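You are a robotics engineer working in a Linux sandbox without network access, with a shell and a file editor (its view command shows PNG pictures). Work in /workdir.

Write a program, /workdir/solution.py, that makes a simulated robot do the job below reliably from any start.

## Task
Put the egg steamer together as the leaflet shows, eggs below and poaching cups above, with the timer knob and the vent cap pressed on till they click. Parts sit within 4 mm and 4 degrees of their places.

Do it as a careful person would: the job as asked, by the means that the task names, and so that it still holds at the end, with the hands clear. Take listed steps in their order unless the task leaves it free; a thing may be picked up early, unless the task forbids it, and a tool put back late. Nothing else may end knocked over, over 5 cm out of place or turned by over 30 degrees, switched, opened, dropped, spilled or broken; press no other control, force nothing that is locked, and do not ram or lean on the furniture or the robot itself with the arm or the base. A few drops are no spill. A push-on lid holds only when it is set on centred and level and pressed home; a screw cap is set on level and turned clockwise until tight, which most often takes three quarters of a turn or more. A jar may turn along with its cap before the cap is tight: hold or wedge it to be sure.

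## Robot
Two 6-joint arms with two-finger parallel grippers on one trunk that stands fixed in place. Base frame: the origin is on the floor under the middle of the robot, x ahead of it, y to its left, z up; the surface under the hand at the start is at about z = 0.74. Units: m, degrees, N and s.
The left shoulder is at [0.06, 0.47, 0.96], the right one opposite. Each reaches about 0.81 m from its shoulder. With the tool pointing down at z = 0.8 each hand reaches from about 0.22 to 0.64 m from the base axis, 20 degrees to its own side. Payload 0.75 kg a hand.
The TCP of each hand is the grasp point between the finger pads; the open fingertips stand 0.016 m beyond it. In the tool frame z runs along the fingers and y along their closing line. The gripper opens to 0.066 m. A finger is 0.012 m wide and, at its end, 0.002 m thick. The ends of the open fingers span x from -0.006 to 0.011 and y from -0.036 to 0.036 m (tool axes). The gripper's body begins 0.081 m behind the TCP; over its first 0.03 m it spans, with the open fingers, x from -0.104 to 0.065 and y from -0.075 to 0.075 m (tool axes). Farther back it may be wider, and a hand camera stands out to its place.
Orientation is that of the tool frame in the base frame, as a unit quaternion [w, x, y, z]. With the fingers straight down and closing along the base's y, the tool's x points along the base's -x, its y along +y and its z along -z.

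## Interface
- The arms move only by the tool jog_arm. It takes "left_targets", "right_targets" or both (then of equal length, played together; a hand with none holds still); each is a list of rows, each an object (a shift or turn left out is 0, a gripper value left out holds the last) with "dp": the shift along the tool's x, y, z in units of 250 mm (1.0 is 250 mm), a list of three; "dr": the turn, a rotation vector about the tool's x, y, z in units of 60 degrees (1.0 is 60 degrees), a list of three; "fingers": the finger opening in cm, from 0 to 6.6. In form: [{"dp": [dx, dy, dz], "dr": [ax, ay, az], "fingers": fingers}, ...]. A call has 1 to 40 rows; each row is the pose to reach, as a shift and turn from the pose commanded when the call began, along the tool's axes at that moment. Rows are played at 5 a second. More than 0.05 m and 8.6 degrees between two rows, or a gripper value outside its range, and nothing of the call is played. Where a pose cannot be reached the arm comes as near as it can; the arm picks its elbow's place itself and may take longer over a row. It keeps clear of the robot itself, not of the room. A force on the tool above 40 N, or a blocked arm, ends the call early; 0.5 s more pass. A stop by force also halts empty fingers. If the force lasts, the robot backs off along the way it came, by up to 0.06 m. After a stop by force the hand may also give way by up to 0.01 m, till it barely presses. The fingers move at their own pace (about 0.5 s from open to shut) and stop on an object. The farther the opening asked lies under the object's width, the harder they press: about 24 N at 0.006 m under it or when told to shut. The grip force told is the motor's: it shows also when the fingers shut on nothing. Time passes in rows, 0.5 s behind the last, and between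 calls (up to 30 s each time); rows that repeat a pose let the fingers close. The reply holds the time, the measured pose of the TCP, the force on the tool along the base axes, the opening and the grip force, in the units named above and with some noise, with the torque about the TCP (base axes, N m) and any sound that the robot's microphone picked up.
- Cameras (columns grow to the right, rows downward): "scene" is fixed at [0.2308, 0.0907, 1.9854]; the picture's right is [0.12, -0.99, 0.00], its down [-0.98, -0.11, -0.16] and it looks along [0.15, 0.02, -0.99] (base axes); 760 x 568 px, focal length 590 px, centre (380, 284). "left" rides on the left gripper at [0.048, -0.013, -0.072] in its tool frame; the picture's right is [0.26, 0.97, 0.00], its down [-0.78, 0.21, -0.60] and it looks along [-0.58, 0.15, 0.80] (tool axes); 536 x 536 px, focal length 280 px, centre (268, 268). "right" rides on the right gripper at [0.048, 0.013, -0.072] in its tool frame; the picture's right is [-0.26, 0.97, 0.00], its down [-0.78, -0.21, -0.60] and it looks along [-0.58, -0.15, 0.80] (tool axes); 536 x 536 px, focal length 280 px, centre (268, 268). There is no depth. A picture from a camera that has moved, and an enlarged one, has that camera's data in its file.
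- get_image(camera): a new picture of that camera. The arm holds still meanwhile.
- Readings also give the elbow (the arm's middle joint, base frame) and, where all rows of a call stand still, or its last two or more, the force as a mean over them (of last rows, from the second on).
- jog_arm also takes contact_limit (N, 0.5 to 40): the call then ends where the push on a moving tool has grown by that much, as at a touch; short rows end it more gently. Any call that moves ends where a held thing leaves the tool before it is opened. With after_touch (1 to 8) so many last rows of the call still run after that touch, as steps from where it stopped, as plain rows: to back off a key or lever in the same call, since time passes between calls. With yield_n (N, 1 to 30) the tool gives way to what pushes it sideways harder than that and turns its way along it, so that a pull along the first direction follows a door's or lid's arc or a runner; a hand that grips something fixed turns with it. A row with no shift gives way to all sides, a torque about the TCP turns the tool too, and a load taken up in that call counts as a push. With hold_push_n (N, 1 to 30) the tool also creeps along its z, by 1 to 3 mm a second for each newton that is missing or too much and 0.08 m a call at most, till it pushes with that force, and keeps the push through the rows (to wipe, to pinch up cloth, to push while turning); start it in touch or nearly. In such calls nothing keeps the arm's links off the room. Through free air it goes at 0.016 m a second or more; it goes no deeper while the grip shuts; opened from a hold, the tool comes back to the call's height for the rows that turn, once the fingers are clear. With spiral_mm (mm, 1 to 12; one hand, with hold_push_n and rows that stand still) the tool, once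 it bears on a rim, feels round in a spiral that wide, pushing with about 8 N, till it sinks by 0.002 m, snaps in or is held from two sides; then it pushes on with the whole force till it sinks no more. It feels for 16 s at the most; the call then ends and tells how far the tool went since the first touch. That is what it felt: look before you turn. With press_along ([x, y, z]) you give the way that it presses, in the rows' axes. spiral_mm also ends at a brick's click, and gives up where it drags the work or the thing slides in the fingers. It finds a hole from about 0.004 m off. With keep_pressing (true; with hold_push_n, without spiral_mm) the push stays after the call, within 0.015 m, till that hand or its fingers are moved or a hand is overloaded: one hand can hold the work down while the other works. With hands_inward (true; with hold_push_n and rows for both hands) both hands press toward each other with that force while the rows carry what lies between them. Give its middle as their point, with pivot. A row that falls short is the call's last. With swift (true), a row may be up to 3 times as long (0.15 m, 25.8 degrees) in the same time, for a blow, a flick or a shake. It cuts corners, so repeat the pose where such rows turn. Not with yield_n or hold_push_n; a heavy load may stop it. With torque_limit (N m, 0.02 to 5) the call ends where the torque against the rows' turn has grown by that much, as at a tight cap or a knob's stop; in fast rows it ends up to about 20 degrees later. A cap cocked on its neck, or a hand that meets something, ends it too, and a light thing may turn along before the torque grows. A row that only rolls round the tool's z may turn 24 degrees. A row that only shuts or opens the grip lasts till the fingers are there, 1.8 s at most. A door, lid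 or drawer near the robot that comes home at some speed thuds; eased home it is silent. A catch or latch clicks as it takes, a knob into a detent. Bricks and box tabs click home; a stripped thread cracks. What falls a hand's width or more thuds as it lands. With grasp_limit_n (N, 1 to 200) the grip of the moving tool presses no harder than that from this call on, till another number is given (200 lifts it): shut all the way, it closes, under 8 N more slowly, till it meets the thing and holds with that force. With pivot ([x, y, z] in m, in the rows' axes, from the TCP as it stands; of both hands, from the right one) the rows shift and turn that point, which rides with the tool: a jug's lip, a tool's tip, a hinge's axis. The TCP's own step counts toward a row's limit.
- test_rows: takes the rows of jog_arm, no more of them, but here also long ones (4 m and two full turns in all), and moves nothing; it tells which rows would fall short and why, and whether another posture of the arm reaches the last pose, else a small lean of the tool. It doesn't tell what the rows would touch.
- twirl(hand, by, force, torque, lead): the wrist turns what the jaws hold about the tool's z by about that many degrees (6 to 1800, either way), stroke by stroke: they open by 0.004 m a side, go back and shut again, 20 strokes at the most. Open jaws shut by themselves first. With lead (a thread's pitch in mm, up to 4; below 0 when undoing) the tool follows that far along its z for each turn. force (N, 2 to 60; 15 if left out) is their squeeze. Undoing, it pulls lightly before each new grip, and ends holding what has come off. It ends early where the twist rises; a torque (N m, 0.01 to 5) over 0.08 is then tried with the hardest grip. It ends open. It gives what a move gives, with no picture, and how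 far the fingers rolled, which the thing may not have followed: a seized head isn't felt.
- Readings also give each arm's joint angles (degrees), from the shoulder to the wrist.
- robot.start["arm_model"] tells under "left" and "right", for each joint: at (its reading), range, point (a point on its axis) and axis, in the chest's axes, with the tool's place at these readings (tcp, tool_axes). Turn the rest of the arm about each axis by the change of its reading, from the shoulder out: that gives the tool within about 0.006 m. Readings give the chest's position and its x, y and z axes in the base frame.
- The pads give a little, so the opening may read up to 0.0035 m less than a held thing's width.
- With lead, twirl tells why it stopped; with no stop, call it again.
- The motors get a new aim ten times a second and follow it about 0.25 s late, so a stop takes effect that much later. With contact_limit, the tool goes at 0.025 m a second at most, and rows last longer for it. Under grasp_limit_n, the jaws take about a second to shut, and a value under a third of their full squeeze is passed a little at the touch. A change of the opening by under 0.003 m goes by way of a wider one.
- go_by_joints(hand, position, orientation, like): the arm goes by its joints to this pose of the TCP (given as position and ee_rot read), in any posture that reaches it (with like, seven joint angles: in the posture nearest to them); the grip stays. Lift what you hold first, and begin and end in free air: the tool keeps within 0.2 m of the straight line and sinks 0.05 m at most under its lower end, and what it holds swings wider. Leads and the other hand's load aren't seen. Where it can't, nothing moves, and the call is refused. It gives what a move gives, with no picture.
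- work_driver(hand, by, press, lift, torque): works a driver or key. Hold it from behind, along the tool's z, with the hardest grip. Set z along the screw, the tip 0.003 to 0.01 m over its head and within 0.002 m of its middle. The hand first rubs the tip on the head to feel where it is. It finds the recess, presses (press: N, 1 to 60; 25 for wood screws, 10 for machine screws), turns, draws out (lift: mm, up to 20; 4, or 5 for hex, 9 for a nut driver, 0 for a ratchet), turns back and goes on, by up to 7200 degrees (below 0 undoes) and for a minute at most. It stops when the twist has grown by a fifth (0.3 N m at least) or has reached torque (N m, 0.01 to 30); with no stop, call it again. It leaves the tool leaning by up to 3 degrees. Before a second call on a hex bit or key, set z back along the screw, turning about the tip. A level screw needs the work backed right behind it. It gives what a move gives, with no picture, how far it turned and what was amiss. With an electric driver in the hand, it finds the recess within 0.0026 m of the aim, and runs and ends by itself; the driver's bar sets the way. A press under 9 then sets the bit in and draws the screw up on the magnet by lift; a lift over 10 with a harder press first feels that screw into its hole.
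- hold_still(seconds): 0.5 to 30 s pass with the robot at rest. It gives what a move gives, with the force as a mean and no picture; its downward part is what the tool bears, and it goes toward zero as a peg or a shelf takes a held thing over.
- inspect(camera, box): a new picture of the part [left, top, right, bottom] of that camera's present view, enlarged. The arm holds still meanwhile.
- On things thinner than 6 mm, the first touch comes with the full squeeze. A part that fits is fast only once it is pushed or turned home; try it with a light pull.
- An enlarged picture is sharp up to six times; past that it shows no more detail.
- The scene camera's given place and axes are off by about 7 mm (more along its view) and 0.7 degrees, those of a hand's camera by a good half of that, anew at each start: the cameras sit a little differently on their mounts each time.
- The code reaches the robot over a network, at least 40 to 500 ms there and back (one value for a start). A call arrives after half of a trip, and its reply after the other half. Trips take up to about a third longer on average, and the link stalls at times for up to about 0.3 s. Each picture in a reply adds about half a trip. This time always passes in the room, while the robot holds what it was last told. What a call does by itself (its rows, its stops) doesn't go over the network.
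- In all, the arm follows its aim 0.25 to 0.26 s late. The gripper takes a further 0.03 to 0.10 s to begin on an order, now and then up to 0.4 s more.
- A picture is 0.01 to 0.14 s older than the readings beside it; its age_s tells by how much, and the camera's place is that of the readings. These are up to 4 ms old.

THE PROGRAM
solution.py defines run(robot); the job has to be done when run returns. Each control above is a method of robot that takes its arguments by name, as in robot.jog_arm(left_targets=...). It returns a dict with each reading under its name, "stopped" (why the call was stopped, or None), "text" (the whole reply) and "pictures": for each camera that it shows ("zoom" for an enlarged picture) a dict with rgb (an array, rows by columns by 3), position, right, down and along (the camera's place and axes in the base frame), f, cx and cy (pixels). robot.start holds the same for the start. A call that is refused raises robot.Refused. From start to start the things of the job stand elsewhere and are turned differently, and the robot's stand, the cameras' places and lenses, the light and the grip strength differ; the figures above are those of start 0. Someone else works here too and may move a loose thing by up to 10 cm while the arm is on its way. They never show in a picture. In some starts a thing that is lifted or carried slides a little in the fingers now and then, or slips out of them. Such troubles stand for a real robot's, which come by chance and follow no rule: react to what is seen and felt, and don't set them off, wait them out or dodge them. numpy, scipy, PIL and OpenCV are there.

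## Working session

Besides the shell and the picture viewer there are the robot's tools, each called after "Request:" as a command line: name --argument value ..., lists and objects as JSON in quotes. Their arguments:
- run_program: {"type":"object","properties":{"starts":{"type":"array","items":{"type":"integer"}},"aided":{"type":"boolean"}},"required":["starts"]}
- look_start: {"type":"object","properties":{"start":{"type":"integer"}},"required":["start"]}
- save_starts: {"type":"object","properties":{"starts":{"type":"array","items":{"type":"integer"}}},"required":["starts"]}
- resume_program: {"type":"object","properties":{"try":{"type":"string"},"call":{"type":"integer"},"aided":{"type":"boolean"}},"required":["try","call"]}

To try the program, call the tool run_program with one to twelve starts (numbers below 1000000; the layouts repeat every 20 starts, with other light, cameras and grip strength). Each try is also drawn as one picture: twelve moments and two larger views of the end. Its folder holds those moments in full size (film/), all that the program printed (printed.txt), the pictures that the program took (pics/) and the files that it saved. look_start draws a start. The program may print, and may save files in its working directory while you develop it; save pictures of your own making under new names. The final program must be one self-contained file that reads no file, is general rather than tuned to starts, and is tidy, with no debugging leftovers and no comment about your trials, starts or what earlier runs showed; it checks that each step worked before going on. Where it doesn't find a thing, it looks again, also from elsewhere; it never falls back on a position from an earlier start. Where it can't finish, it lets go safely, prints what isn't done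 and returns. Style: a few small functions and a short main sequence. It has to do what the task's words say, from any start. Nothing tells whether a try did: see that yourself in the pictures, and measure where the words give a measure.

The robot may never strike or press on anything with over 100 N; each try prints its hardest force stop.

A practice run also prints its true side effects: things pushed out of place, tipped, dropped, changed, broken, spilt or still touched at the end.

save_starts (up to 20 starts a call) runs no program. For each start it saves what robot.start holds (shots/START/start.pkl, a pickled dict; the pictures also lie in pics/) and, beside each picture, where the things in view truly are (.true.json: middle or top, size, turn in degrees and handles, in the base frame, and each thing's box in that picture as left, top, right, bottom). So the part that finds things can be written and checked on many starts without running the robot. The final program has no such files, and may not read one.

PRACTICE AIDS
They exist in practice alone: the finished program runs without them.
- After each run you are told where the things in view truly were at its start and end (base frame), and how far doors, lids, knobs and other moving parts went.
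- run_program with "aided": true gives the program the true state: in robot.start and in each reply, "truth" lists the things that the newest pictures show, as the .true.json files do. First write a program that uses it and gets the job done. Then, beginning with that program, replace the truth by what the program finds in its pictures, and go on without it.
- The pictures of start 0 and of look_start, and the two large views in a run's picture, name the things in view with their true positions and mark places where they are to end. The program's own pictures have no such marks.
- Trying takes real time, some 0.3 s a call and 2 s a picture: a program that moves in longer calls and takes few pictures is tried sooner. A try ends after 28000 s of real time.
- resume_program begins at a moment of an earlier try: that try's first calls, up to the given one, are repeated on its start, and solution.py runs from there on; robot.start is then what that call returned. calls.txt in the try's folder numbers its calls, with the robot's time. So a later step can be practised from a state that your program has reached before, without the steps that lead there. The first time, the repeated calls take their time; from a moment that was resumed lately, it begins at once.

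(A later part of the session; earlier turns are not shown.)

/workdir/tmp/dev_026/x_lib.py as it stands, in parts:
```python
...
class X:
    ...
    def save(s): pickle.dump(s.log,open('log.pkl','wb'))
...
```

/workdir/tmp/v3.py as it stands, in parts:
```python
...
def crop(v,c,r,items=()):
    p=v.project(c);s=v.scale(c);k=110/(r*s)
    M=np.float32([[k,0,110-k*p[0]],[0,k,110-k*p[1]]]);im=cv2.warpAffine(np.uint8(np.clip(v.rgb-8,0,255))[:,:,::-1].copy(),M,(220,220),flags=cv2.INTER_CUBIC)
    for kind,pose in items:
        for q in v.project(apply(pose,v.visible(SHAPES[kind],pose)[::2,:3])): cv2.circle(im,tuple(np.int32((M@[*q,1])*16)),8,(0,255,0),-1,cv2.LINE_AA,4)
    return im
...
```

```bash
cd /workdir; cat dev/k_act.py; cat dev/l_job.py
```

```text
# ---------------------------------------------------------------- picking, placing and pressing

SQUEEZE = {"egg": 18}  # N; the other parts take the full grip
RELEASE_HEIGHT = {"egg": 0, "knob": 2, "cap": 2}  # over the seat; 0.9 for the other parts


def roomy_opening(thing, tool, things):
    """The opening that best shares the room between the part inside the fingers and the things outside."""
    def tightness(opening):
        inside = gaps([tool], fingers_shape(opening).skin, [thing])[0, 0]
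        return np.exp(-np.r_[inside, hand_gaps(tool[None], opening, without(things, thing))[0]] / 2).sum()
    return min(range(thing.pinch.width + 4, min(thing.pinch.width + 20, OPEN), 3), key=tightness)


def take_hold(bench, thing, leg):
    """Goes to a part, makes sure that it is still there and shuts the fingers on it."""
    arm, planned, opening = leg.arm, thing.pose, roomy_opening(thing, leg.first, bench.things)
    travel(arm, arm.posture(backed_off(leg.first)), bench.things, opening)
    bench.confirm(thing, arm)
    bench.tried.append(leg.first)
    tool = thing.pose @ inv(planned) @ leg.first
    arm.work, thing.glimpse = thing, None
    arm.land(shift(0, 0, 8) @ tool, UP * FINGER_TIP, 0.9)
    overlap = FINGER_TIP - apply(inv(tool), thing.skin)[:, 2].min()
    arm.sink_to(shift(0, 0, min(overlap - 5.5, 0.8)) @ tool)
    arm.grip(0, grasp_limit_n=SQUEEZE.get(thing.kind, 200))
    if not (arm.squeezes() and 0.8 * thing.pinch.width - 4 < arm.opening < 1.3 * thing.pinch.width + 1):
        arm.grip(opening)
        raise Setback(f"the fingers missed the {thing.kind}")


def pick(bench, thing, leg):
    take_hold(bench, thing, leg)
    leg.arm.load, leg.arm.grasp = thing, inv(leg.arm.tool()) @ thing.pose
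    leg.arm.glide(shift(0, 0, 22) @ leg.arm.tool(), 8)


def release(bench, arm):
    arm.load = None
    arm.grip(roomy_opening(arm.work, arm.tool(), bench.things))
    arm.glide(backed_off(arm.tool()), 14)


def turned_like(pose, thing):
    """Of the poses that look the same as this one, the nearest to how the part is turned now."""
    step = SYMMETRY.get(thing.kind, 0.01)
    return pose @ rot_z(step * round(heading((inv(pose) @ thing.pose)[:3, 0]) / step))


def off_axis(thing, base):
    return (thing.pose - base.pose)[:3, 3] * [1, 1, 0]


def aim(bench, arm, stop):
    """Measures the part in the fingers and returns its goal; a large part keeps to the base's axis as it can."""
    thing, centring = arm.load, 0 * UP
    if stop.support:
        views = bench.steamer_views(stop.support, thing, arm.side)
        centring = -off_axis(stop.support, bench.base) * (thing.kind in LARGE)
    else:
        views = bench.views(ball(thing.middle, thing.shape.radius + 25), arm.side)
    for view in views:
        view.weight = 1 / 16 if thing.kind == "egg" and view.camera == arm.side else 1
    if not arm.squeezes() or (not bench.refit(thing, views) and stop.support):
        raise Setback(f"the {thing.kind} has slipped")
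    arm.grasp = inv(arm.tool()) @ thing.pose
    goal = shift(centring / max(norm(centring) / 0.8, 1)) @ turned_like(stop.pose, thing)
    if np.isinf(crowding((goal @ inv(arm.grasp))[None], thing, without(bench.things, thing), 0)[0]):
        raise Setback(f"the {thing.kind} has shifted in the fingers")
    return goal


def line_up(bench, arm, stop):
    """Brings the held part to just above the stop, by eye; returns the tool's pose at which it will be down."""
    goal, tolerance = aim(bench, arm, stop), 0.4 if stop.support else 1.0
    above = shift(UP * (stop.depth + 4) - arm.sinking_drift())
    for attempt in range(4):
        arm.land(above @ goal @ inv(arm.grasp), arm.grasp[:3, 3], tolerance)
        goal = aim(bench, arm, stop)
        aside, askew = norm((above @ goal - arm.load.pose)[:2, 3]), norm(to_twist(inv(goal) @ arm.load.pose)[3:])
        if max(aside / 1.5, askew / 3) < tolerance * (1 + 0.3 * attempt):
            return goal @ inv(arm.grasp)
    raise Setback(f"the {arm.load.kind} does not line up")


def place(bench, leg):
    arm, stop, thing = leg.arm, leg.stop, leg.arm.load
    bench.tried.append(leg.last)
    travel(arm, arm.posture(shift(0, 0, stop.depth + 16) @ leg.last), bench.things)
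    tool = line_up(bench, arm, stop)
    arm.touch_down(shift(0, 0, RELEASE_HEIGHT.get(thing.kind, 0.9)) @ tool)
    if stop.support and (arm.tool() - tool)[2, 3] > 0.5 * stop.depth + 1:
        raise Setback(f"the {thing.kind} does not go in")
    if thing.kind == "egg":
        arm.call(arm.robot.hold_still, seconds=1)
    thing.seated = bool(stop.support)
    thing.seatings += thing.seated
    release(bench, arm)


def withdraw(arm):
    """Lifts the hand out of any touch, makes its commanded pose known again and notes a lost load."""
    if arm.load and arm.load.clicked:
        arm.load = None
    for _ in range(3):
        with contextlib.suppress(Setback):
            if arm.squeezes() and not arm.load:
                arm.grip(arm.opening + 10)
            height = min(arm.tool()[2, 3] + 40, TABLE + 280)
            arm.send(arm.commands(arm.sweep(arm.joints, raised(arm, arm.joints, height), 12)))
            arm.go_by_joints(arm.joints)
            break
    if arm.load and not arm.squeezes():
        arm.load.pose, arm.load = NOWHERE, None


@contextlib.contextmanager
def with_recovery(arm):
    """Ends the steps inside at a setback, and withdraws the hand."""
    try:
        yield
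    except Setback as setback:
        print("Setback:", setback)
        withdraw(arm)


def carry(bench, route):
    """Does a route's first leg; a part that will not go there is set down on the table."""
    thing, arm = route.thing, route.legs[0].arm
    with with_recovery(arm):
        pick(bench, thing, route.legs[0])
    for attempt in range(6):
        if arm.load:
            with with_recovery(arm):
                goals = route.goals if attempt < 3 else rests(thing, bench.things)
                place(bench, best_route(bench, [thing], goals, [route.margin / 3, 0]).legs[0])
    if arm.load:
        raise Setback(f"the {thing.kind} cannot be set down")
    bench.park()


def pressing_pose(bench, thing):
    """The best arm and tool pose for pressing on a part's top, and the point of the shut fingers that does it."""
    leans = np.arange(-66, 67, 3)
    tips = np.c_[2.95 - 5.25 * np.sign(leans), 0 * leans, 0 * leans + FINGER_TIP]
    top = shift(0, 0, thing.shape.skin[:, 2].max())
    tools = thing.pose @ top @ spins(thing.kind) @ np.array([[rot_y(180 + a) @ shift(-tip)] for a, tip in zip(leans, tips)])
    costs = np.array([strain(arm, tools, 0.5) for arm in bench.arms]) + (leans[:, None] / 25) ** 2
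    usable = np.isfinite(costs).any(0)
    costs[:, usable] += np.exp(4 - hand_gaps(tools[usable], 0, without(bench.things, thing)).min(1) / 2)
    arm, lean, spin = np.unravel_index(costs.argmin(), costs.shape)
    return bench.arms[arm], tools[lean, spin], tips[lean]


def press(bench, thing):
    """Presses a push-on part with the shut fingers, harder and harder, until it clicks."""
    arm, tool, tip = pressing_pose(bench, thing)
    arm.work, hold = thing, inv(thing.pose) @ tool
    with with_recovery(arm):
        travel(arm, arm.posture(backed_off(tool)), bench.things, opening_for(thing))
        bench.confirm(thing, arm)
        arm.land(shift(0, 0, 6) @ thing.pose @ hold, tip, 0.7, opening=0)
        arm.sink_to(thing.pose @ hold)
        touching = arm.commanded()
        for _ in range(4):
            if not thing.clicked:
                arm.push(arm.give(-8 * UP, tip))
        arm.push((touching - arm.commanded())[:3, 3], 8)
        withdraw(arm)
    bench.park()


def slide(bench, thing, goal):
    """Slides and turns a large part a short way, with all that is on it."""
    for leg in Route(bench, thing, [Stop(thing.pose)], [], 0.6).legs:
        with with_recovery(leg.arm):
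            take_hold(bench, thing, leg)
            leg.arm.shove(goal @ inv(levelled(thing, goal)) @ leg.arm.tool())
            bench.move(thing, goal)
            release(bench, leg.arm)
    thing.pose = levelled(thing, goal)
    bench.park()


def levelled(thing, seat):
    """A large part's pose with the height and the level of its seat, and with its turn too if the part is round."""
    facing = heading((thing.pose if thing.kind in SYMMETRY else seat)[:3, 0])
    return shift(*thing.middle[:2], seat[2, 3]) @ rot_z(facing)


def let_go(bench):
    """Lowers what a hand still holds onto what is under it, opens the fingers and parks."""
    for arm in bench.arms:
        if arm.load:
            lowered = [shift(0, 0, -drop) @ arm.load.pose for drop in range(400)]
            drop = np.argmax(gaps(lowered, arm.load.shape.skin, without(bench.things, arm.load)).min(1) < 2)
            with contextlib.suppress(Setback):
                arm.glide(shift(0, 0, -drop) @ arm.tool(), 12)
            arm.load = None
        withdraw(arm)
    with contextlib.suppress(Setback):
        bench.park()


# ---------------------------------------------------------------- the job

TOLERANCE = 4  # mm and degrees
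SAG = {"egg": 1.6}  # an egg that leans goes on leaning slowly, so its tilt counts for more
RESERVE = {"egg": 1.2}  # a part that has just been set in has to be so much better; 0.5 for the other parts


def turn_error(thing, pose):
    return heading((inv(turned_like(pose, thing)) @ thing.pose)[:3, 0])


def misfit(thing, seat):
    """How far a part is from a seat, in mm or degrees, whichever is more."""
    leaning = tilt(inv(seat.pose) @ thing.pose) * SAG.get(thing.kind, 1)
    return max(norm(thing.middle - apply(seat.pose, UP * MIDDLE[thing.kind])), np.hypot(leaning, turn_error(thing, seat.pose)))


def check_seats(bench, kind):
    """Measures the seated parts of a kind; those that are off count as loose again."""
    parts, places = [thing for thing in of_kind(bench.things, kind) if thing.seated], seats(kind, bench.things)
    views = bench.steamer_views(places[0].support, parts[0]) if parts else []
    for thing in parts:
        found = bench.refit(thing, views)
        seat = min(places, key=lambda seat: misfit(thing, seat))
        limit = TOLERANCE - (0 if thing.approved else RESERVE.get(kind, 0.5) / max(thing.seatings, 1))
        thing.seated = thing.approved = misfit(thing, seat) < limit and found or thing.clicked
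        if thing.seated and kind in LARGE:
            thing.pose = levelled(thing, seat.pose)
    return all(thing.seated for thing in parts)


def take_by_ends(bench, egg):
    """Takes an egg that has rolled against something to a free spot; tells whether there is a way."""
    egg.pinch = EGG_ENDS
    try:
        carry(bench, next_route(bench, [egg], rests(egg, bench.things)))
    except NoWay:
        return False
    finally:
        egg.pinch = PINCHES["egg"]
    return True


def slide_base_from(bench, part):
    """Slides the base a little from where it first stood, so that a hand gets at a part; tells whether that helps."""
    base, present = bench.base, bench.base.pose
    neighbours = [thing for thing in without(bench.things, base) if not thing.seated]

    def cost(pose):
        if gaps([pose], base.shape.skin, neighbours)[0, :-1].min() < 4:
            return np.inf
        bench.move(base, pose)
        effort = effort_to_take(bench, part)
        bench.move(base, present)
        return effort

    goal = min((shift(offset) @ bench.home for radius in (20, 32) for offset in circle(radius, 36)), key=cost)
    helps = cost(goal) < np.inf
    if helps:
        slide(bench, base, goal)
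    return helps


def unseat(bench, kind):
    """Lets the seated parts of a kind be moved again; tells whether there were any."""
    parts = [thing for thing in of_kind(bench.things, kind) if thing.seated]
    for thing in parts:
        thing.seated = thing.approved = False
    return bool(parts)


def make_room(bench, part):
    """Does something for a part that no hand can get at; tells whether there was anything to do."""
    if part.kind == "egg" and tilt(part.pose) > 60 and take_by_ends(bench, part):
        return True
    on_steamer = norm((part.middle - bench.base.middle)[:2]) < 91
    return unseat(bench, part.kind) if on_steamer else slide_base_from(bench, part)


def set_in(bench, kind):
    """Works on the parts of one kind, those that are hemmed in first, until all of them are seen to sit right."""
    fewest, urgent = np.inf, []
    for _ in range(6 + 4 * KIT[kind]):
        bench.review(kind)
        if not check_seats(bench, kind):
            bench.review(kind)
        loose = [thing for thing in of_kind(bench.things, kind) if not thing.seated]
        if not loose:
            return
        if len(loose) < fewest:
            fewest, bench.tried = len(loose), []
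        hemmed_in = [thing for thing in loose if effort_to_take(bench, thing) == np.inf]
        if hemmed_in and make_room(bench, hemmed_in[0]):
            urgent = hemmed_in[:1]
            continue
        urgent = [thing for thing in without(loose, *hemmed_in) if thing in urgent]
        try:
            carry(bench, next_route(bench, urgent or loose, [hardest_seat(bench, kind)]))
        except NoWay:
            if hemmed_in or not unseat(bench, kind):
                raise
    raise Setback(f"the {kind} does not come to sit right")


def press_home(bench, kind):
    """Presses a push-on part until it has clicked."""
    thing = of_kind(bench.things, kind)[0]
    for _ in range(2):
        if not thing.clicked:
            press(bench, thing)
            set_in(bench, kind)
    if not thing.clicked:
        raise Setback(f"the {kind} does not click")


def straighten(bench, kind):
    """Sees that the work on one kind has not pushed the stack off the base's axis.

    If it has, the top part is slid back, and a little past the axis to draw its support along.
    """
    base, stack = bench.base, [of_kind(bench.things, name)[0] for name in (kind, SEATS[kind][0]) if name in LARGE]
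    for limit in np.linspace(3.6 if kind == "egg" else 3.1, TOLERANCE, 3):
        if all(norm(off_axis(thing, base)) + 0.85 * abs(turn_error(thing, base.pose)) < limit for thing in stack):
            return
        if limit < TOLERANCE:
            seat = seats(stack[0].kind, bench.things)[0]
            slide(bench, stack[0], shift(-1.4 * off_axis(seat.support, base)) @ turned_like(seat.pose, stack[0]))
            set_in(bench, kind)
    raise Setback(f"the {stack[0].kind} stays off the base's axis")


def assemble(bench, kind):
    """Does one step of the leaflet."""
    set_in(bench, kind)
    if kind in PUSH_ON:
        press_home(bench, kind)
    straighten(bench, kind)


def is_shaky(egg, tray):
    """Whether an egg stands on end on a board, where the first jolt would set it rolling."""
    from_holes = norm(apply(inv(tray.pose), egg.middle)[:2] - HOLDER_HOLES, axis=1)
    return tilt(egg.pose) < 15 and egg.pose[2, 3] > TABLE + BOARD / 2 and from_holes.min() > 15


def secure_eggs(bench):
    """Moves shaky eggs into the holder, those near the table's edge first."""
    for _ in range(KIT["egg"]):
        bench.review("egg")
        shaky = [egg for egg in of_kind(bench.things, "egg") if is_shaky(egg, of_kind(bench.things, "tray")[0])]
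        if not shaky:
            return
        egg = min(shaky, key=lambda egg: egg.middle[0])
        carry(bench, next_route(bench, [egg], [stop for stop in rests(egg, bench.things) if tilt(stop.pose) < 1]))


def prepare(bench):
    """Finds everything on the table and calibrates the arms against the base."""
    for arm in bench.arms:
        arm.go_by_joints(arm.joints)
    bench.park()
    bench.find_base()
    bench.take_stock()
    for arm in bench.arms:
        calibrate(bench.eyes, arm, bench.base, bench.things)


def succeeds(step, bench, *arguments):
    """Does a step; after a setback that it cannot get over, lets go and begins it afresh, twice at most."""
    for _ in range(3):
        try:
            step(bench, *arguments)
            return True
        except Setback as setback:
            print("Setback:", setback)
            let_go(bench)
            for thing in bench.things:
                thing.glimpse = None
    return False


def run(robot):
    bench, to_do = Bench(robot), list(SEATS)
    if succeeds(prepare, bench):
        succeeds(secure_eggs, bench)
        while to_do and succeeds(assemble, bench, to_do[0]):
            to_do.pop(0)
    print(f"Not done: {', '.join(to_do)}." if to_do else "The steamer is assembled.")
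```

View /workdir/runs/027_start101/film.png

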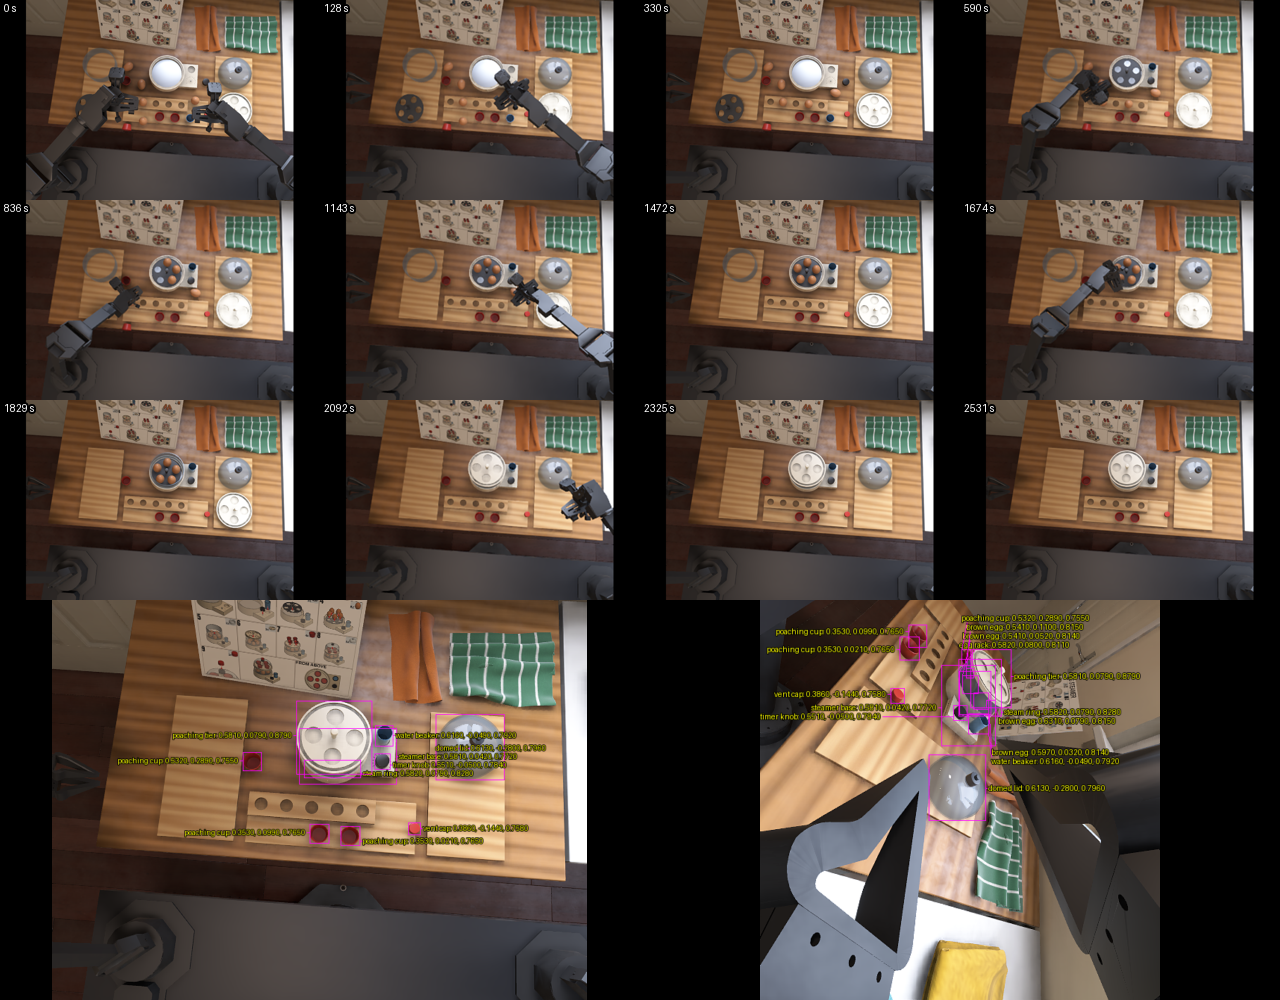

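View /workdir/runs/027_start117/film.png

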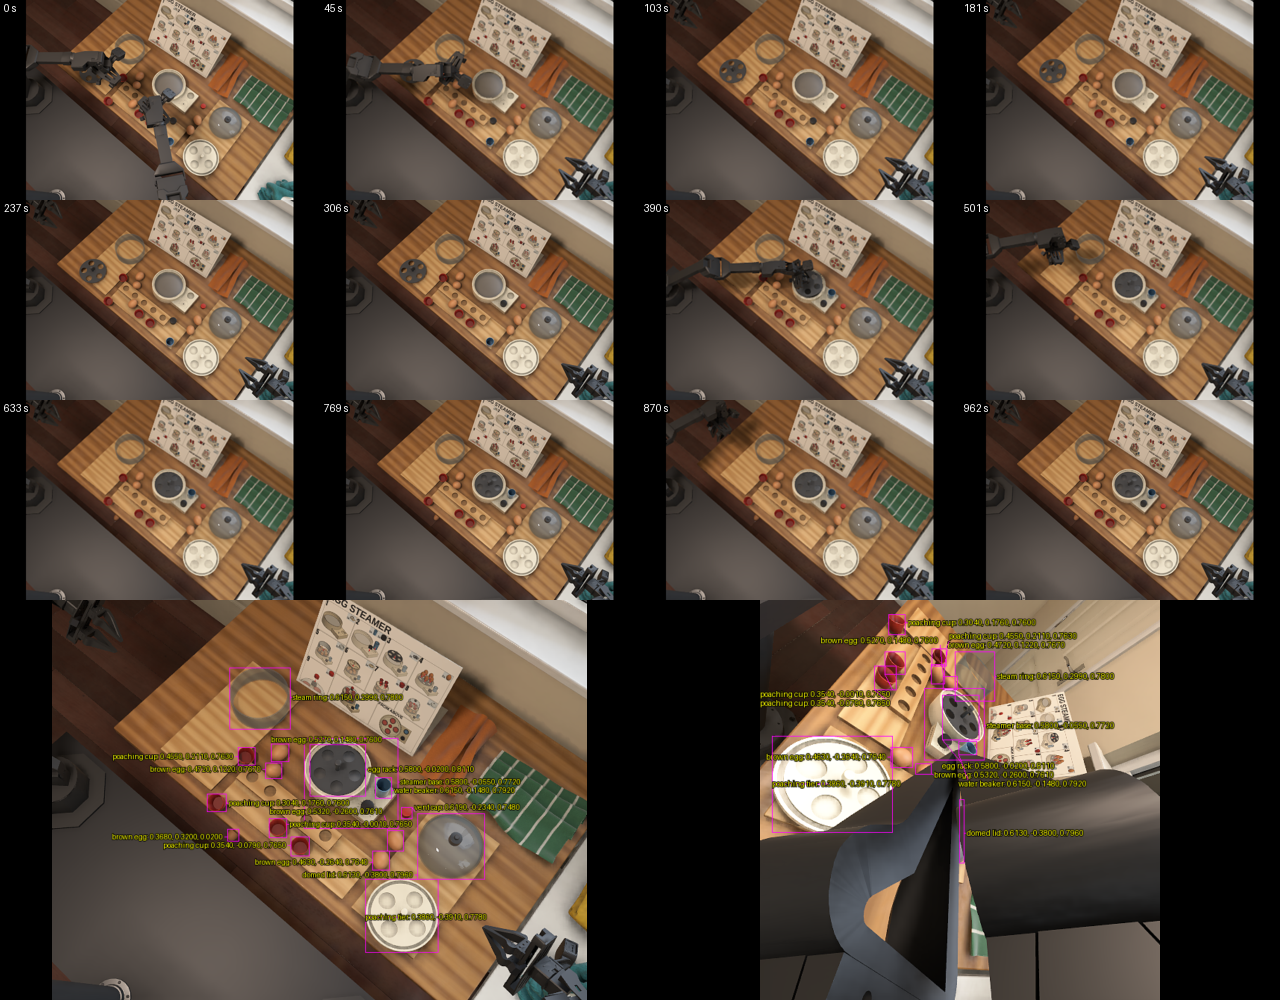

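```bash
cd /workdir; for s in 101 104 105 106 107 108 109 110 111 116 117 120; do echo "== $s"; cat runs/027_start$s/printed.txt; wc -l < runs/027_start$s/calls.txt; tail -1 runs/027_start$s/calls.txt | cut -c1-200; done; head -5 runs/027_start117/calls.txt | cut -c1-300; cmp solution.py runs/027_start120/solution.py && echo same
```

```text
== 101
Setback: stopped in row 9 (left hand): the held thing left the tool; the commanded pose is now the measured one
Setback: stopped in row 6 (right hand): the held thing left the tool; the commanded pose is now the measured one
Setback: stopped in row 12 (right hand): the held thing left the tool; the commanded pose is now the measured one
Setback: the cup is not to be seen
Setback: the cup is not to be seen
Setback: the cup is not to be seen
Not done: cup, lid, cap.
1333
1333 2531.2 s go_by_joints
== 104
Setback: a pose is out of reach
Setback: a pose is out of reach
The steamer is assembled.
1009
1009 2245.7 s inspect
== 105
Setback: a pose is out of reach
Setback: a pose is out of reach
The steamer is assembled.
819
819 1645.2 s inspect
== 106
The steamer is assembled.
1004
1004 2143.8 s inspect
== 107
Setback: a pose is out of reach
The steamer is assembled.
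741
741 1552.7 s inspect
== 108
Setback: the egg is not where it was
Setback: a pose is out of reach
The steamer is assembled.
754
754 1561.7 s inspect
== 109
Setback: a pose is out of reach
Setback: stopped in row 8 (right hand): the held thing left the tool; the commanded pose is now the measured one
The steamer is assembled.
680
680 1561.5 s inspect
== 110
Setback: a pose is out of reach
Setback: the cup is not where it was
The steamer is assembled.
834
834 1756.8 s inspect
== 111
Setback: a pose is out of reach
The steamer is assembled.
758
758 1478.2 s inspect
== 116
The steamer is assembled.
710
710 1589.4 s inspect
== 117
Setback: stopped in row 8 (right hand): the held thing left the tool; the commanded pose is now the measured one
Setback: the egg is not to be seen
Setback: the egg is not to be seen
Setback: the egg is not to be seen
Not done: egg, ring, tier, cup, lid, cap.
744
744 962.3 s go_by_joints
== 120
Setback: a pose is out of reach
The steamer is assembled.
1011
1011 2150.8 s inspect
1 0.8 s go_by_joints
2 1.6 s go_by_joints
3 6.6 s jog_arm
4 7.4 s go_by_joints
5 12.2 s jog_arm
same
```

```bash
cd /workdir; ls runs/027_start101/pics | wc -l; ls runs/027_start101/pics | head; awk '$2>820 && $2<1150' runs/027_start101/calls.txt | grep -v -e inspect | cut -c1-150 | head -150
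```

```text
1776
000_left.json
000_left.png
000_right.json
000_right.png
000_scene.json
000_scene.png
009_scene.json
009_scene.png
010_zoom.json
010_zoom.png
353 828.1 s jog_arm
357 832.9 s jog_arm
358 835.6 s jog_arm
362 839.4 s jog_arm
363 840.6 s jog_arm
364 842.5 s hold_still
365 844.0 s jog_arm
366 846.4 s jog_arm
367 852.1 s jog_arm
368 853.2 s go_by_joints
369 853.5 s get_image
376 878.1 s jog_arm
377 880.2 s jog_arm
379 883.8 s jog_arm
380 886.5 s jog_arm
381 888.0 s jog_arm
382 890.0 s jog_arm
383 892.1 s jog_arm
384 895.1 s jog_arm
385 897.1 s jog_arm
386 898.2 s go_by_joints
387 907.1 s jog_arm
388 908.8 s jog_arm
389 909.8 s go_by_joints
390 910.2 s get_image
412 951.1 s jog_arm
414 954.9 s jog_arm
415 957.6 s jog_arm
416 959.0 s jog_arm
417 961.3 s jog_arm
418 963.4 s jog_arm
419 971.9 s jog_arm
423 977.0 s jog_arm
427 980.9 s jog_arm
428 982.1 s jog_arm
429 983.4 s jog_arm
430 985.3 s hold_still
431 986.8 s jog_arm
432 989.2 s jog_arm
433 994.5 s jog_arm
434 995.6 s go_by_joints
435 996.0 s get_image
454 1036.3 s jog_arm
456 1039.9 s jog_arm
457 1042.6 s jog_arm
458 1044.0 s jog_arm
459 1046.1 s jog_arm
460 1048.2 s jog_arm
461 1055.6 s jog_arm
465 1061.9 s jog_arm
466 1064.6 s jog_arm
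470 1069.5 s jog_arm
471 1070.8 s jog_arm
472 1072.7 s hold_still
473 1074.1 s jog_arm
474 1076.4 s jog_arm
475 1081.9 s jog_arm
476 1083.0 s go_by_joints
477 1083.3 s get_image
493 1130.0 s jog_arm
495 1133.8 s jog_arm
496 1136.5 s jog_arm
497 1137.9 s jog_arm
498 1139.8 s jog_arm
499 1142.6 s jog_arm
500 1144.7 s jog_arm
501 1145.8 s go_by_joints
```

```bash
cd /workdir; awk '$2>380 && $2<520' runs/027_start117/calls.txt | cut -c1-150 | head -100; cat dev/f_room.py
```

```text
196 381.3 s jog_arm
197 390.2 s jog_arm
198 390.2 s inspect
199 390.3 s inspect
200 390.4 s inspect
201 394.9 s jog_arm
202 397.3 s jog_arm
203 399.6 s jog_arm
204 402.0 s jog_arm
205 402.1 s inspect
206 402.1 s inspect
207 402.2 s inspect
208 406.6 s jog_arm
209 406.6 s inspect
210 406.7 s inspect
211 406.8 s inspect
212 410.4 s jog_arm
213 411.4 s jog_arm
214 412.4 s jog_arm
215 413.6 s jog_arm
216 415.5 s jog_arm
217 422.5 s jog_arm
218 423.3 s go_by_joints
219 423.4 s get_image
220 423.8 s inspect
221 423.9 s inspect
222 424.0 s inspect
223 426.4 s get_image
224 449.0 s jog_arm
225 449.1 s inspect
226 452.1 s jog_arm
227 453.3 s jog_arm
228 454.6 s jog_arm
229 456.4 s jog_arm
230 462.0 s jog_arm
231 463.8 s jog_arm
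232 464.6 s go_by_joints
233 471.6 s jog_arm
234 472.4 s go_by_joints
235 472.4 s get_image
236 472.9 s inspect
237 473.0 s inspect
238 473.1 s inspect
239 475.5 s inspect
240 475.6 s inspect
241 475.8 s inspect
242 477.8 s inspect
243 477.9 s inspect
244 478.0 s inspect
245 480.4 s inspect
246 480.5 s inspect
247 480.6 s inspect
248 488.0 s jog_arm
249 488.8 s go_by_joints
250 488.9 s get_image
251 489.1 s inspect
252 489.2 s inspect
253 489.3 s inspect
254 491.6 s inspect
255 491.7 s inspect
256 491.8 s inspect
257 493.8 s inspect
258 493.9 s inspect
259 494.0 s inspect
260 496.5 s inspect
261 496.6 s inspect
262 496.7 s inspect
263 500.8 s jog_arm
264 501.6 s go_by_joints
265 501.7 s get_image
266 501.9 s inspect
267 501.9 s inspect
268 502.1 s inspect
269 503.9 s inspect
270 504.1 s inspect
271 504.1 s inspect
272 506.4 s inspect
273 506.4 s inspect
274 506.6 s inspect
275 508.6 s inspect
276 508.7 s inspect
277 508.8 s inspect
278 510.6 s inspect
279 510.7 s inspect
280 510.8 s inspect
281 512.5 s inspect
282 512.6 s inspect
283 512.7 s inspect
284 514.4 s inspect
285 514.5 s inspect
286 514.6 s inspect
287 518.3 s jog_arm
288 519.1 s go_by_joints
289 519.2 s get_image
290 519.4 s inspect
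291 519.5 s inspect
292 519.6 s inspect
# ---------------------------------------------------------------- things, gaps and routes

PARK = np.array([38.0, 10, 98, -56, 109, 0])


class Thing:
    def __init__(self, kind, pose):
        self.kind, self.shape, self.pose = kind, SHAPES[kind], pose
        self.pinch = PINCHES.get(kind)
        self.glimpse = None  # its fit in the last picture of the whole table
        self.seatings = 0
        self.seated = self.approved = self.clicked = False

    @property
    def middle(self):
        return apply(self.pose, [0, 0, MIDDLE[self.kind]])

    @property
    def skin(self):
        return apply(self.pose, self.shape.skin)


def without(things, *left_out):
    return [thing for thing in things if thing not in left_out]


def gaps(poses, points, things, far=20):
    """For each pose, the gaps from points that ride on it to each thing and, last, to the table."""
    poses = np.asarray(poses)
    cloud = points @ poses[:, :3, :3].swapaxes(1, 2) + poses[:, None, :3, 3]
    found = np.full((len(poses), len(things) + 1), far, float)
    found[:, -1] = np.minimum(cloud[..., 2].min(1) - TABLE, far)
    owners, cloud = np.repeat(np.arange(len(poses)), len(points)), cloud.reshape(-1, 3)
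    x, y, z = cloud.T.copy()
    for k, thing in enumerate(things):
        skin = thing.skin
        low, high = skin.min(0) - far, skin.max(0) + far
        near = np.flatnonzero((z < high[2]) & (x > low[0]) & (x < high[0]) & (y > low[1]) & (y < high[1]))
        if len(near):
            np.minimum.at(found[:, k], owners[near], thing.shape.clearance(apply(inv(thing.pose), cloud[near])))
    return found


def raised(arm, q, height):
    """The posture with the tool lifted to at least this height, drawn in or leaning where the arm needs it."""
    pose = arm.tool(q)
    if height <= pose[2, 3]:
        return q
    pose = shift(0, 0, height - pose[2, 3]) @ pose
    inward = unit((arm.foot - pose)[:3, 3] * [1, 1, 0])
    changes = sorted(itertools.product(range(0, 150, 4), range(0, 40, 4)), key=lambda change: change[0] + 6 * change[1])
    choices = arm.postures(np.array([moved(pose, np.r_[inward * step, np.cross(UP, inward) * lean], pose[:3, 3])
                                     for step, lean in changes]))
    return choices[np.argmax(within_limits(choices, 0) & (choices[:, 2] > min(q[2], 30)))]


def travel(arm, goal, things, opening=None):
    """Takes the hand and its load to a posture, no higher than it takes to clear everything."""
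    points = hand_shape(max(round(arm.opening), opening or 0)).skin
    if arm.load:
        points = np.vstack([points, apply(arm.grasp, arm.load.shape.skin)])
    obstacles, routes = without(things, arm.load), []
    for height in TABLE + np.arange(60, 400, 30):
        corners = [arm.joints, raised(arm, arm.joints, height), raised(arm, goal, height), goal]
        if not within_limits(np.array(corners[1:]), -0.1).all():
            continue
        up, across, down = (gaps([arm.tool(q) for q in subdivided(leg, [2, 2, 3, 6, 6, 10])], points, obstacles).min(1)
                            for leg in zip(corners, corners[1:]))
        routes.append((min(up.min() - min(up[0], 12) + 1.5, across.min() - 18, down.min() - min(down[-1], 12) + 1.5), corners))
        if routes[-1][0] > 0:
            break
    spare, corners = max(routes, key=lambda route: route[0], default=(-99, None))
    if spare < -9:
        raise Setback("there is no free way")
    path = [q for a, b in zip(corners, corners[1:]) if np.abs(a - b).max() > 0.5
            for q in arm.sweep(a, b, 30 if arm.load else 42)]
    arm.follow(path or [goal], arm.send, opening)


def take_posture(arm, posture, things):
    """Takes a posture that is given for the left arm; the right arm mirrors it."""
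    posture = posture * np.where([1, 0, 0, 1, 0, 1], arm.outward, 1)
    if np.abs(arm.joints - posture).max() > 3:
        travel(arm, posture, things)
        arm.go_by_joints(posture)
```

```bash
cd /workdir; cat > tmp/m1.py <<'E'
from PIL import Image, ImageDraw
import glob,os
d='runs/027_start101/pics/'
names=['369_scene','390_scene','435_scene','477_scene']
ims=[]
for n in names:
    im=Image.open(d+n+'.png').convert('RGB').crop((150,130,650,430)).resize((750,450))
    ImageDraw.Draw(im).text((5,5),n,fill='yellow'); ims.append(im)
W=Image.new('RGB',(1500,900))
for i,im in enumerate(ims): W.paste(im,(750*(i%2),450*(i//2)))
W.save('tmp/m101.png')
E
python3 tmp/m1.py; ls runs/027_start101/pics | grep scene.png | tr '\n' ' '; ls runs/027_start101/film
```

```text
000_scene.png 009_scene.png 012_scene.png 085_scene.png 1089_scene.png 1106_scene.png 1230_scene.png 1247_scene.png 1370_scene.png 169_scene.png 179_scene.png 205_scene.png 221_scene.png 225_scene.png 251_scene.png 255_scene.png 283_scene.png 287_scene.png 315_scene.png 349_scene.png 382_scene.png 410_scene.png 432_scene.png 478_scene.png 521_scene.png 549_scene.png 594_scene.png 637_scene.png 694_scene.png 710_scene.png 757_scene.png 773_scene.png 828_scene.png 844_scene.png 885_scene.png 901_scene.png 926_scene.png 967_scene.png 983_scene.png 00_0s.png
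01_128s.png
02_330s.png
03_590s.png
04_836s.png
05_1143s.png
06_1472s.png
07_1674s.png
08_1829s.png
09_2092s.png
10_2325s.png
11_2531s.pngTraceback (most recent call last):
  File "/workdir/tmp/m1.py", line 7, in <module>
    im=Image.open(d+n+'.png').convert('RGB').crop((150,130,650,430)).resize((750,450))
       ~~~~~~~~~~^^^^^^^^^^^^
    fp = builtins.open(filename, "rb")
FileNotFoundError: [Errno 2] No such file or directory: 'runs/027_start101/pics/369_scene.png'
```

View /workdir/tmp/m101.png

```text
The path /workdir/tmp/m101.png does not exist. Please provide a valid path.
```

```bash
cd /workdir; grep -n get_image runs/027_start101/calls.txt | head -22; sed -i "s/names=.*/names=['382_scene','410_scene','432_scene','478_scene']/" tmp/m1.py; python3 tmp/m1.py
```

```text
7:7 14.7 s get_image
10:10 20.4 s get_image
65:65 204.8 s get_image
141:141 329.9 s get_image
151:151 344.2 s get_image
175:175 395.0 s get_image
190:190 427.0 s get_image
194:194 430.3 s get_image
218:218 489.6 s get_image
222:222 492.9 s get_image
248:248 554.9 s get_image
252:252 559.8 s get_image
278:278 633.7 s get_image
310:310 711.1 s get_image
342:342 792.2 s get_image
369:369 853.5 s get_image
390:390 910.2 s get_image
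435:435 996.0 s get_image
477:477 1083.3 s get_image
504:504 1153.5 s get_image
548:548 1247.0 s get_image
590:590 1333.3 s get_image
```

View /workdir/tmp/m101.png

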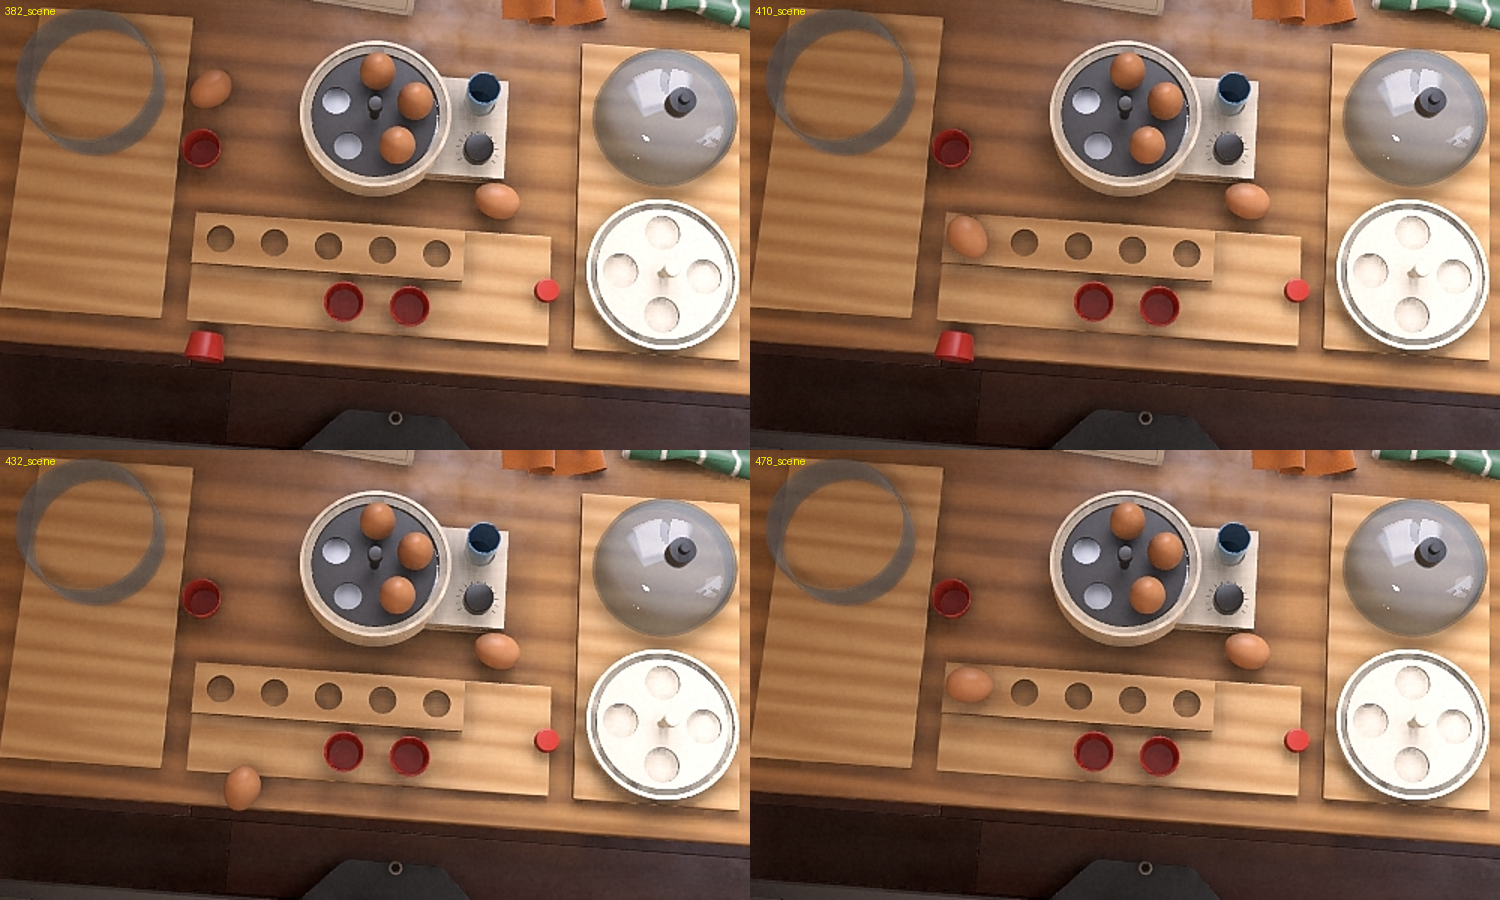

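```bash
cd /workdir; ls runs/027_start101/pics | grep json | awk -F_ '$1>=410 && $1<=432' | tr '\n' ' '; echo; ls runs/027_start117/pics | grep scene.png | tr '\n' ' '; grep -n get_image runs/027_start117/calls.txt | head -22; cat runs/027_start101/pics/431_zoom.json; grep -l "left the tool" runs/*/printed.txt | tr '\n' ' '; for f in runs/02[2-7]*/printed.txt; do n=$(grep -c "left the tool" $f); [ $n -gt 0 ] && echo $f $n $(tail -1 $f | cut -c1-60); done; ls -d runs/02[2-7]* | wc -l
```

```text
410_scene.json 411_zoom.json 412_zoom.json 413_zoom.json 414_zoom.json 415_zoom.json 416_zoom.json 419_zoom.json 432_scene.json 
000_scene.png 009_scene.png 012_scene.png 082_scene.png 138_scene.png 165_scene.png 181_scene.png 185_scene.png 213_scene.png 217_scene.png 249_scene.png 253_scene.png 266_scene.png 396_scene.png 413_scene.png 583_scene.png 600_scene.png 769_scene.png 7:7 13.0 s get_image
10:10 17.3 s get_image
64:64 184.8 s get_image
116:116 236.6 s get_image
140:140 281.2 s get_image
155:155 306.3 s get_image
159:159 307.8 s get_image
185:185 361.6 s get_image
189:189 363.1 s get_image
219:219 423.4 s get_image
223:223 426.4 s get_image
235:235 472.4 s get_image
250:250 488.9 s get_image
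265:265 501.7 s get_image
289:289 519.2 s get_image
306:306 538.2 s get_image
326:326 555.4 s get_image
348:348 573.8 s get_image
362:362 586.7 s get_image
379:379 600.1 s get_image
433:433 656.3 s get_image
448:448 670.9 s get_image
runs/027_start101/printed.txt runs/027_start109/printed.txt runs/027_start117/printed.txt runs/027_start101/printed.txt 3 Not done: cup, lid, cap.
runs/027_start109/printed.txt 1 The steamer is assembled.
runs/027_start117/printed.txt 1 Not done: egg, ring, tier, cup, lid, cap.
50cat: runs/027_start101/pics/431_zoom.json: No such file or directory
```

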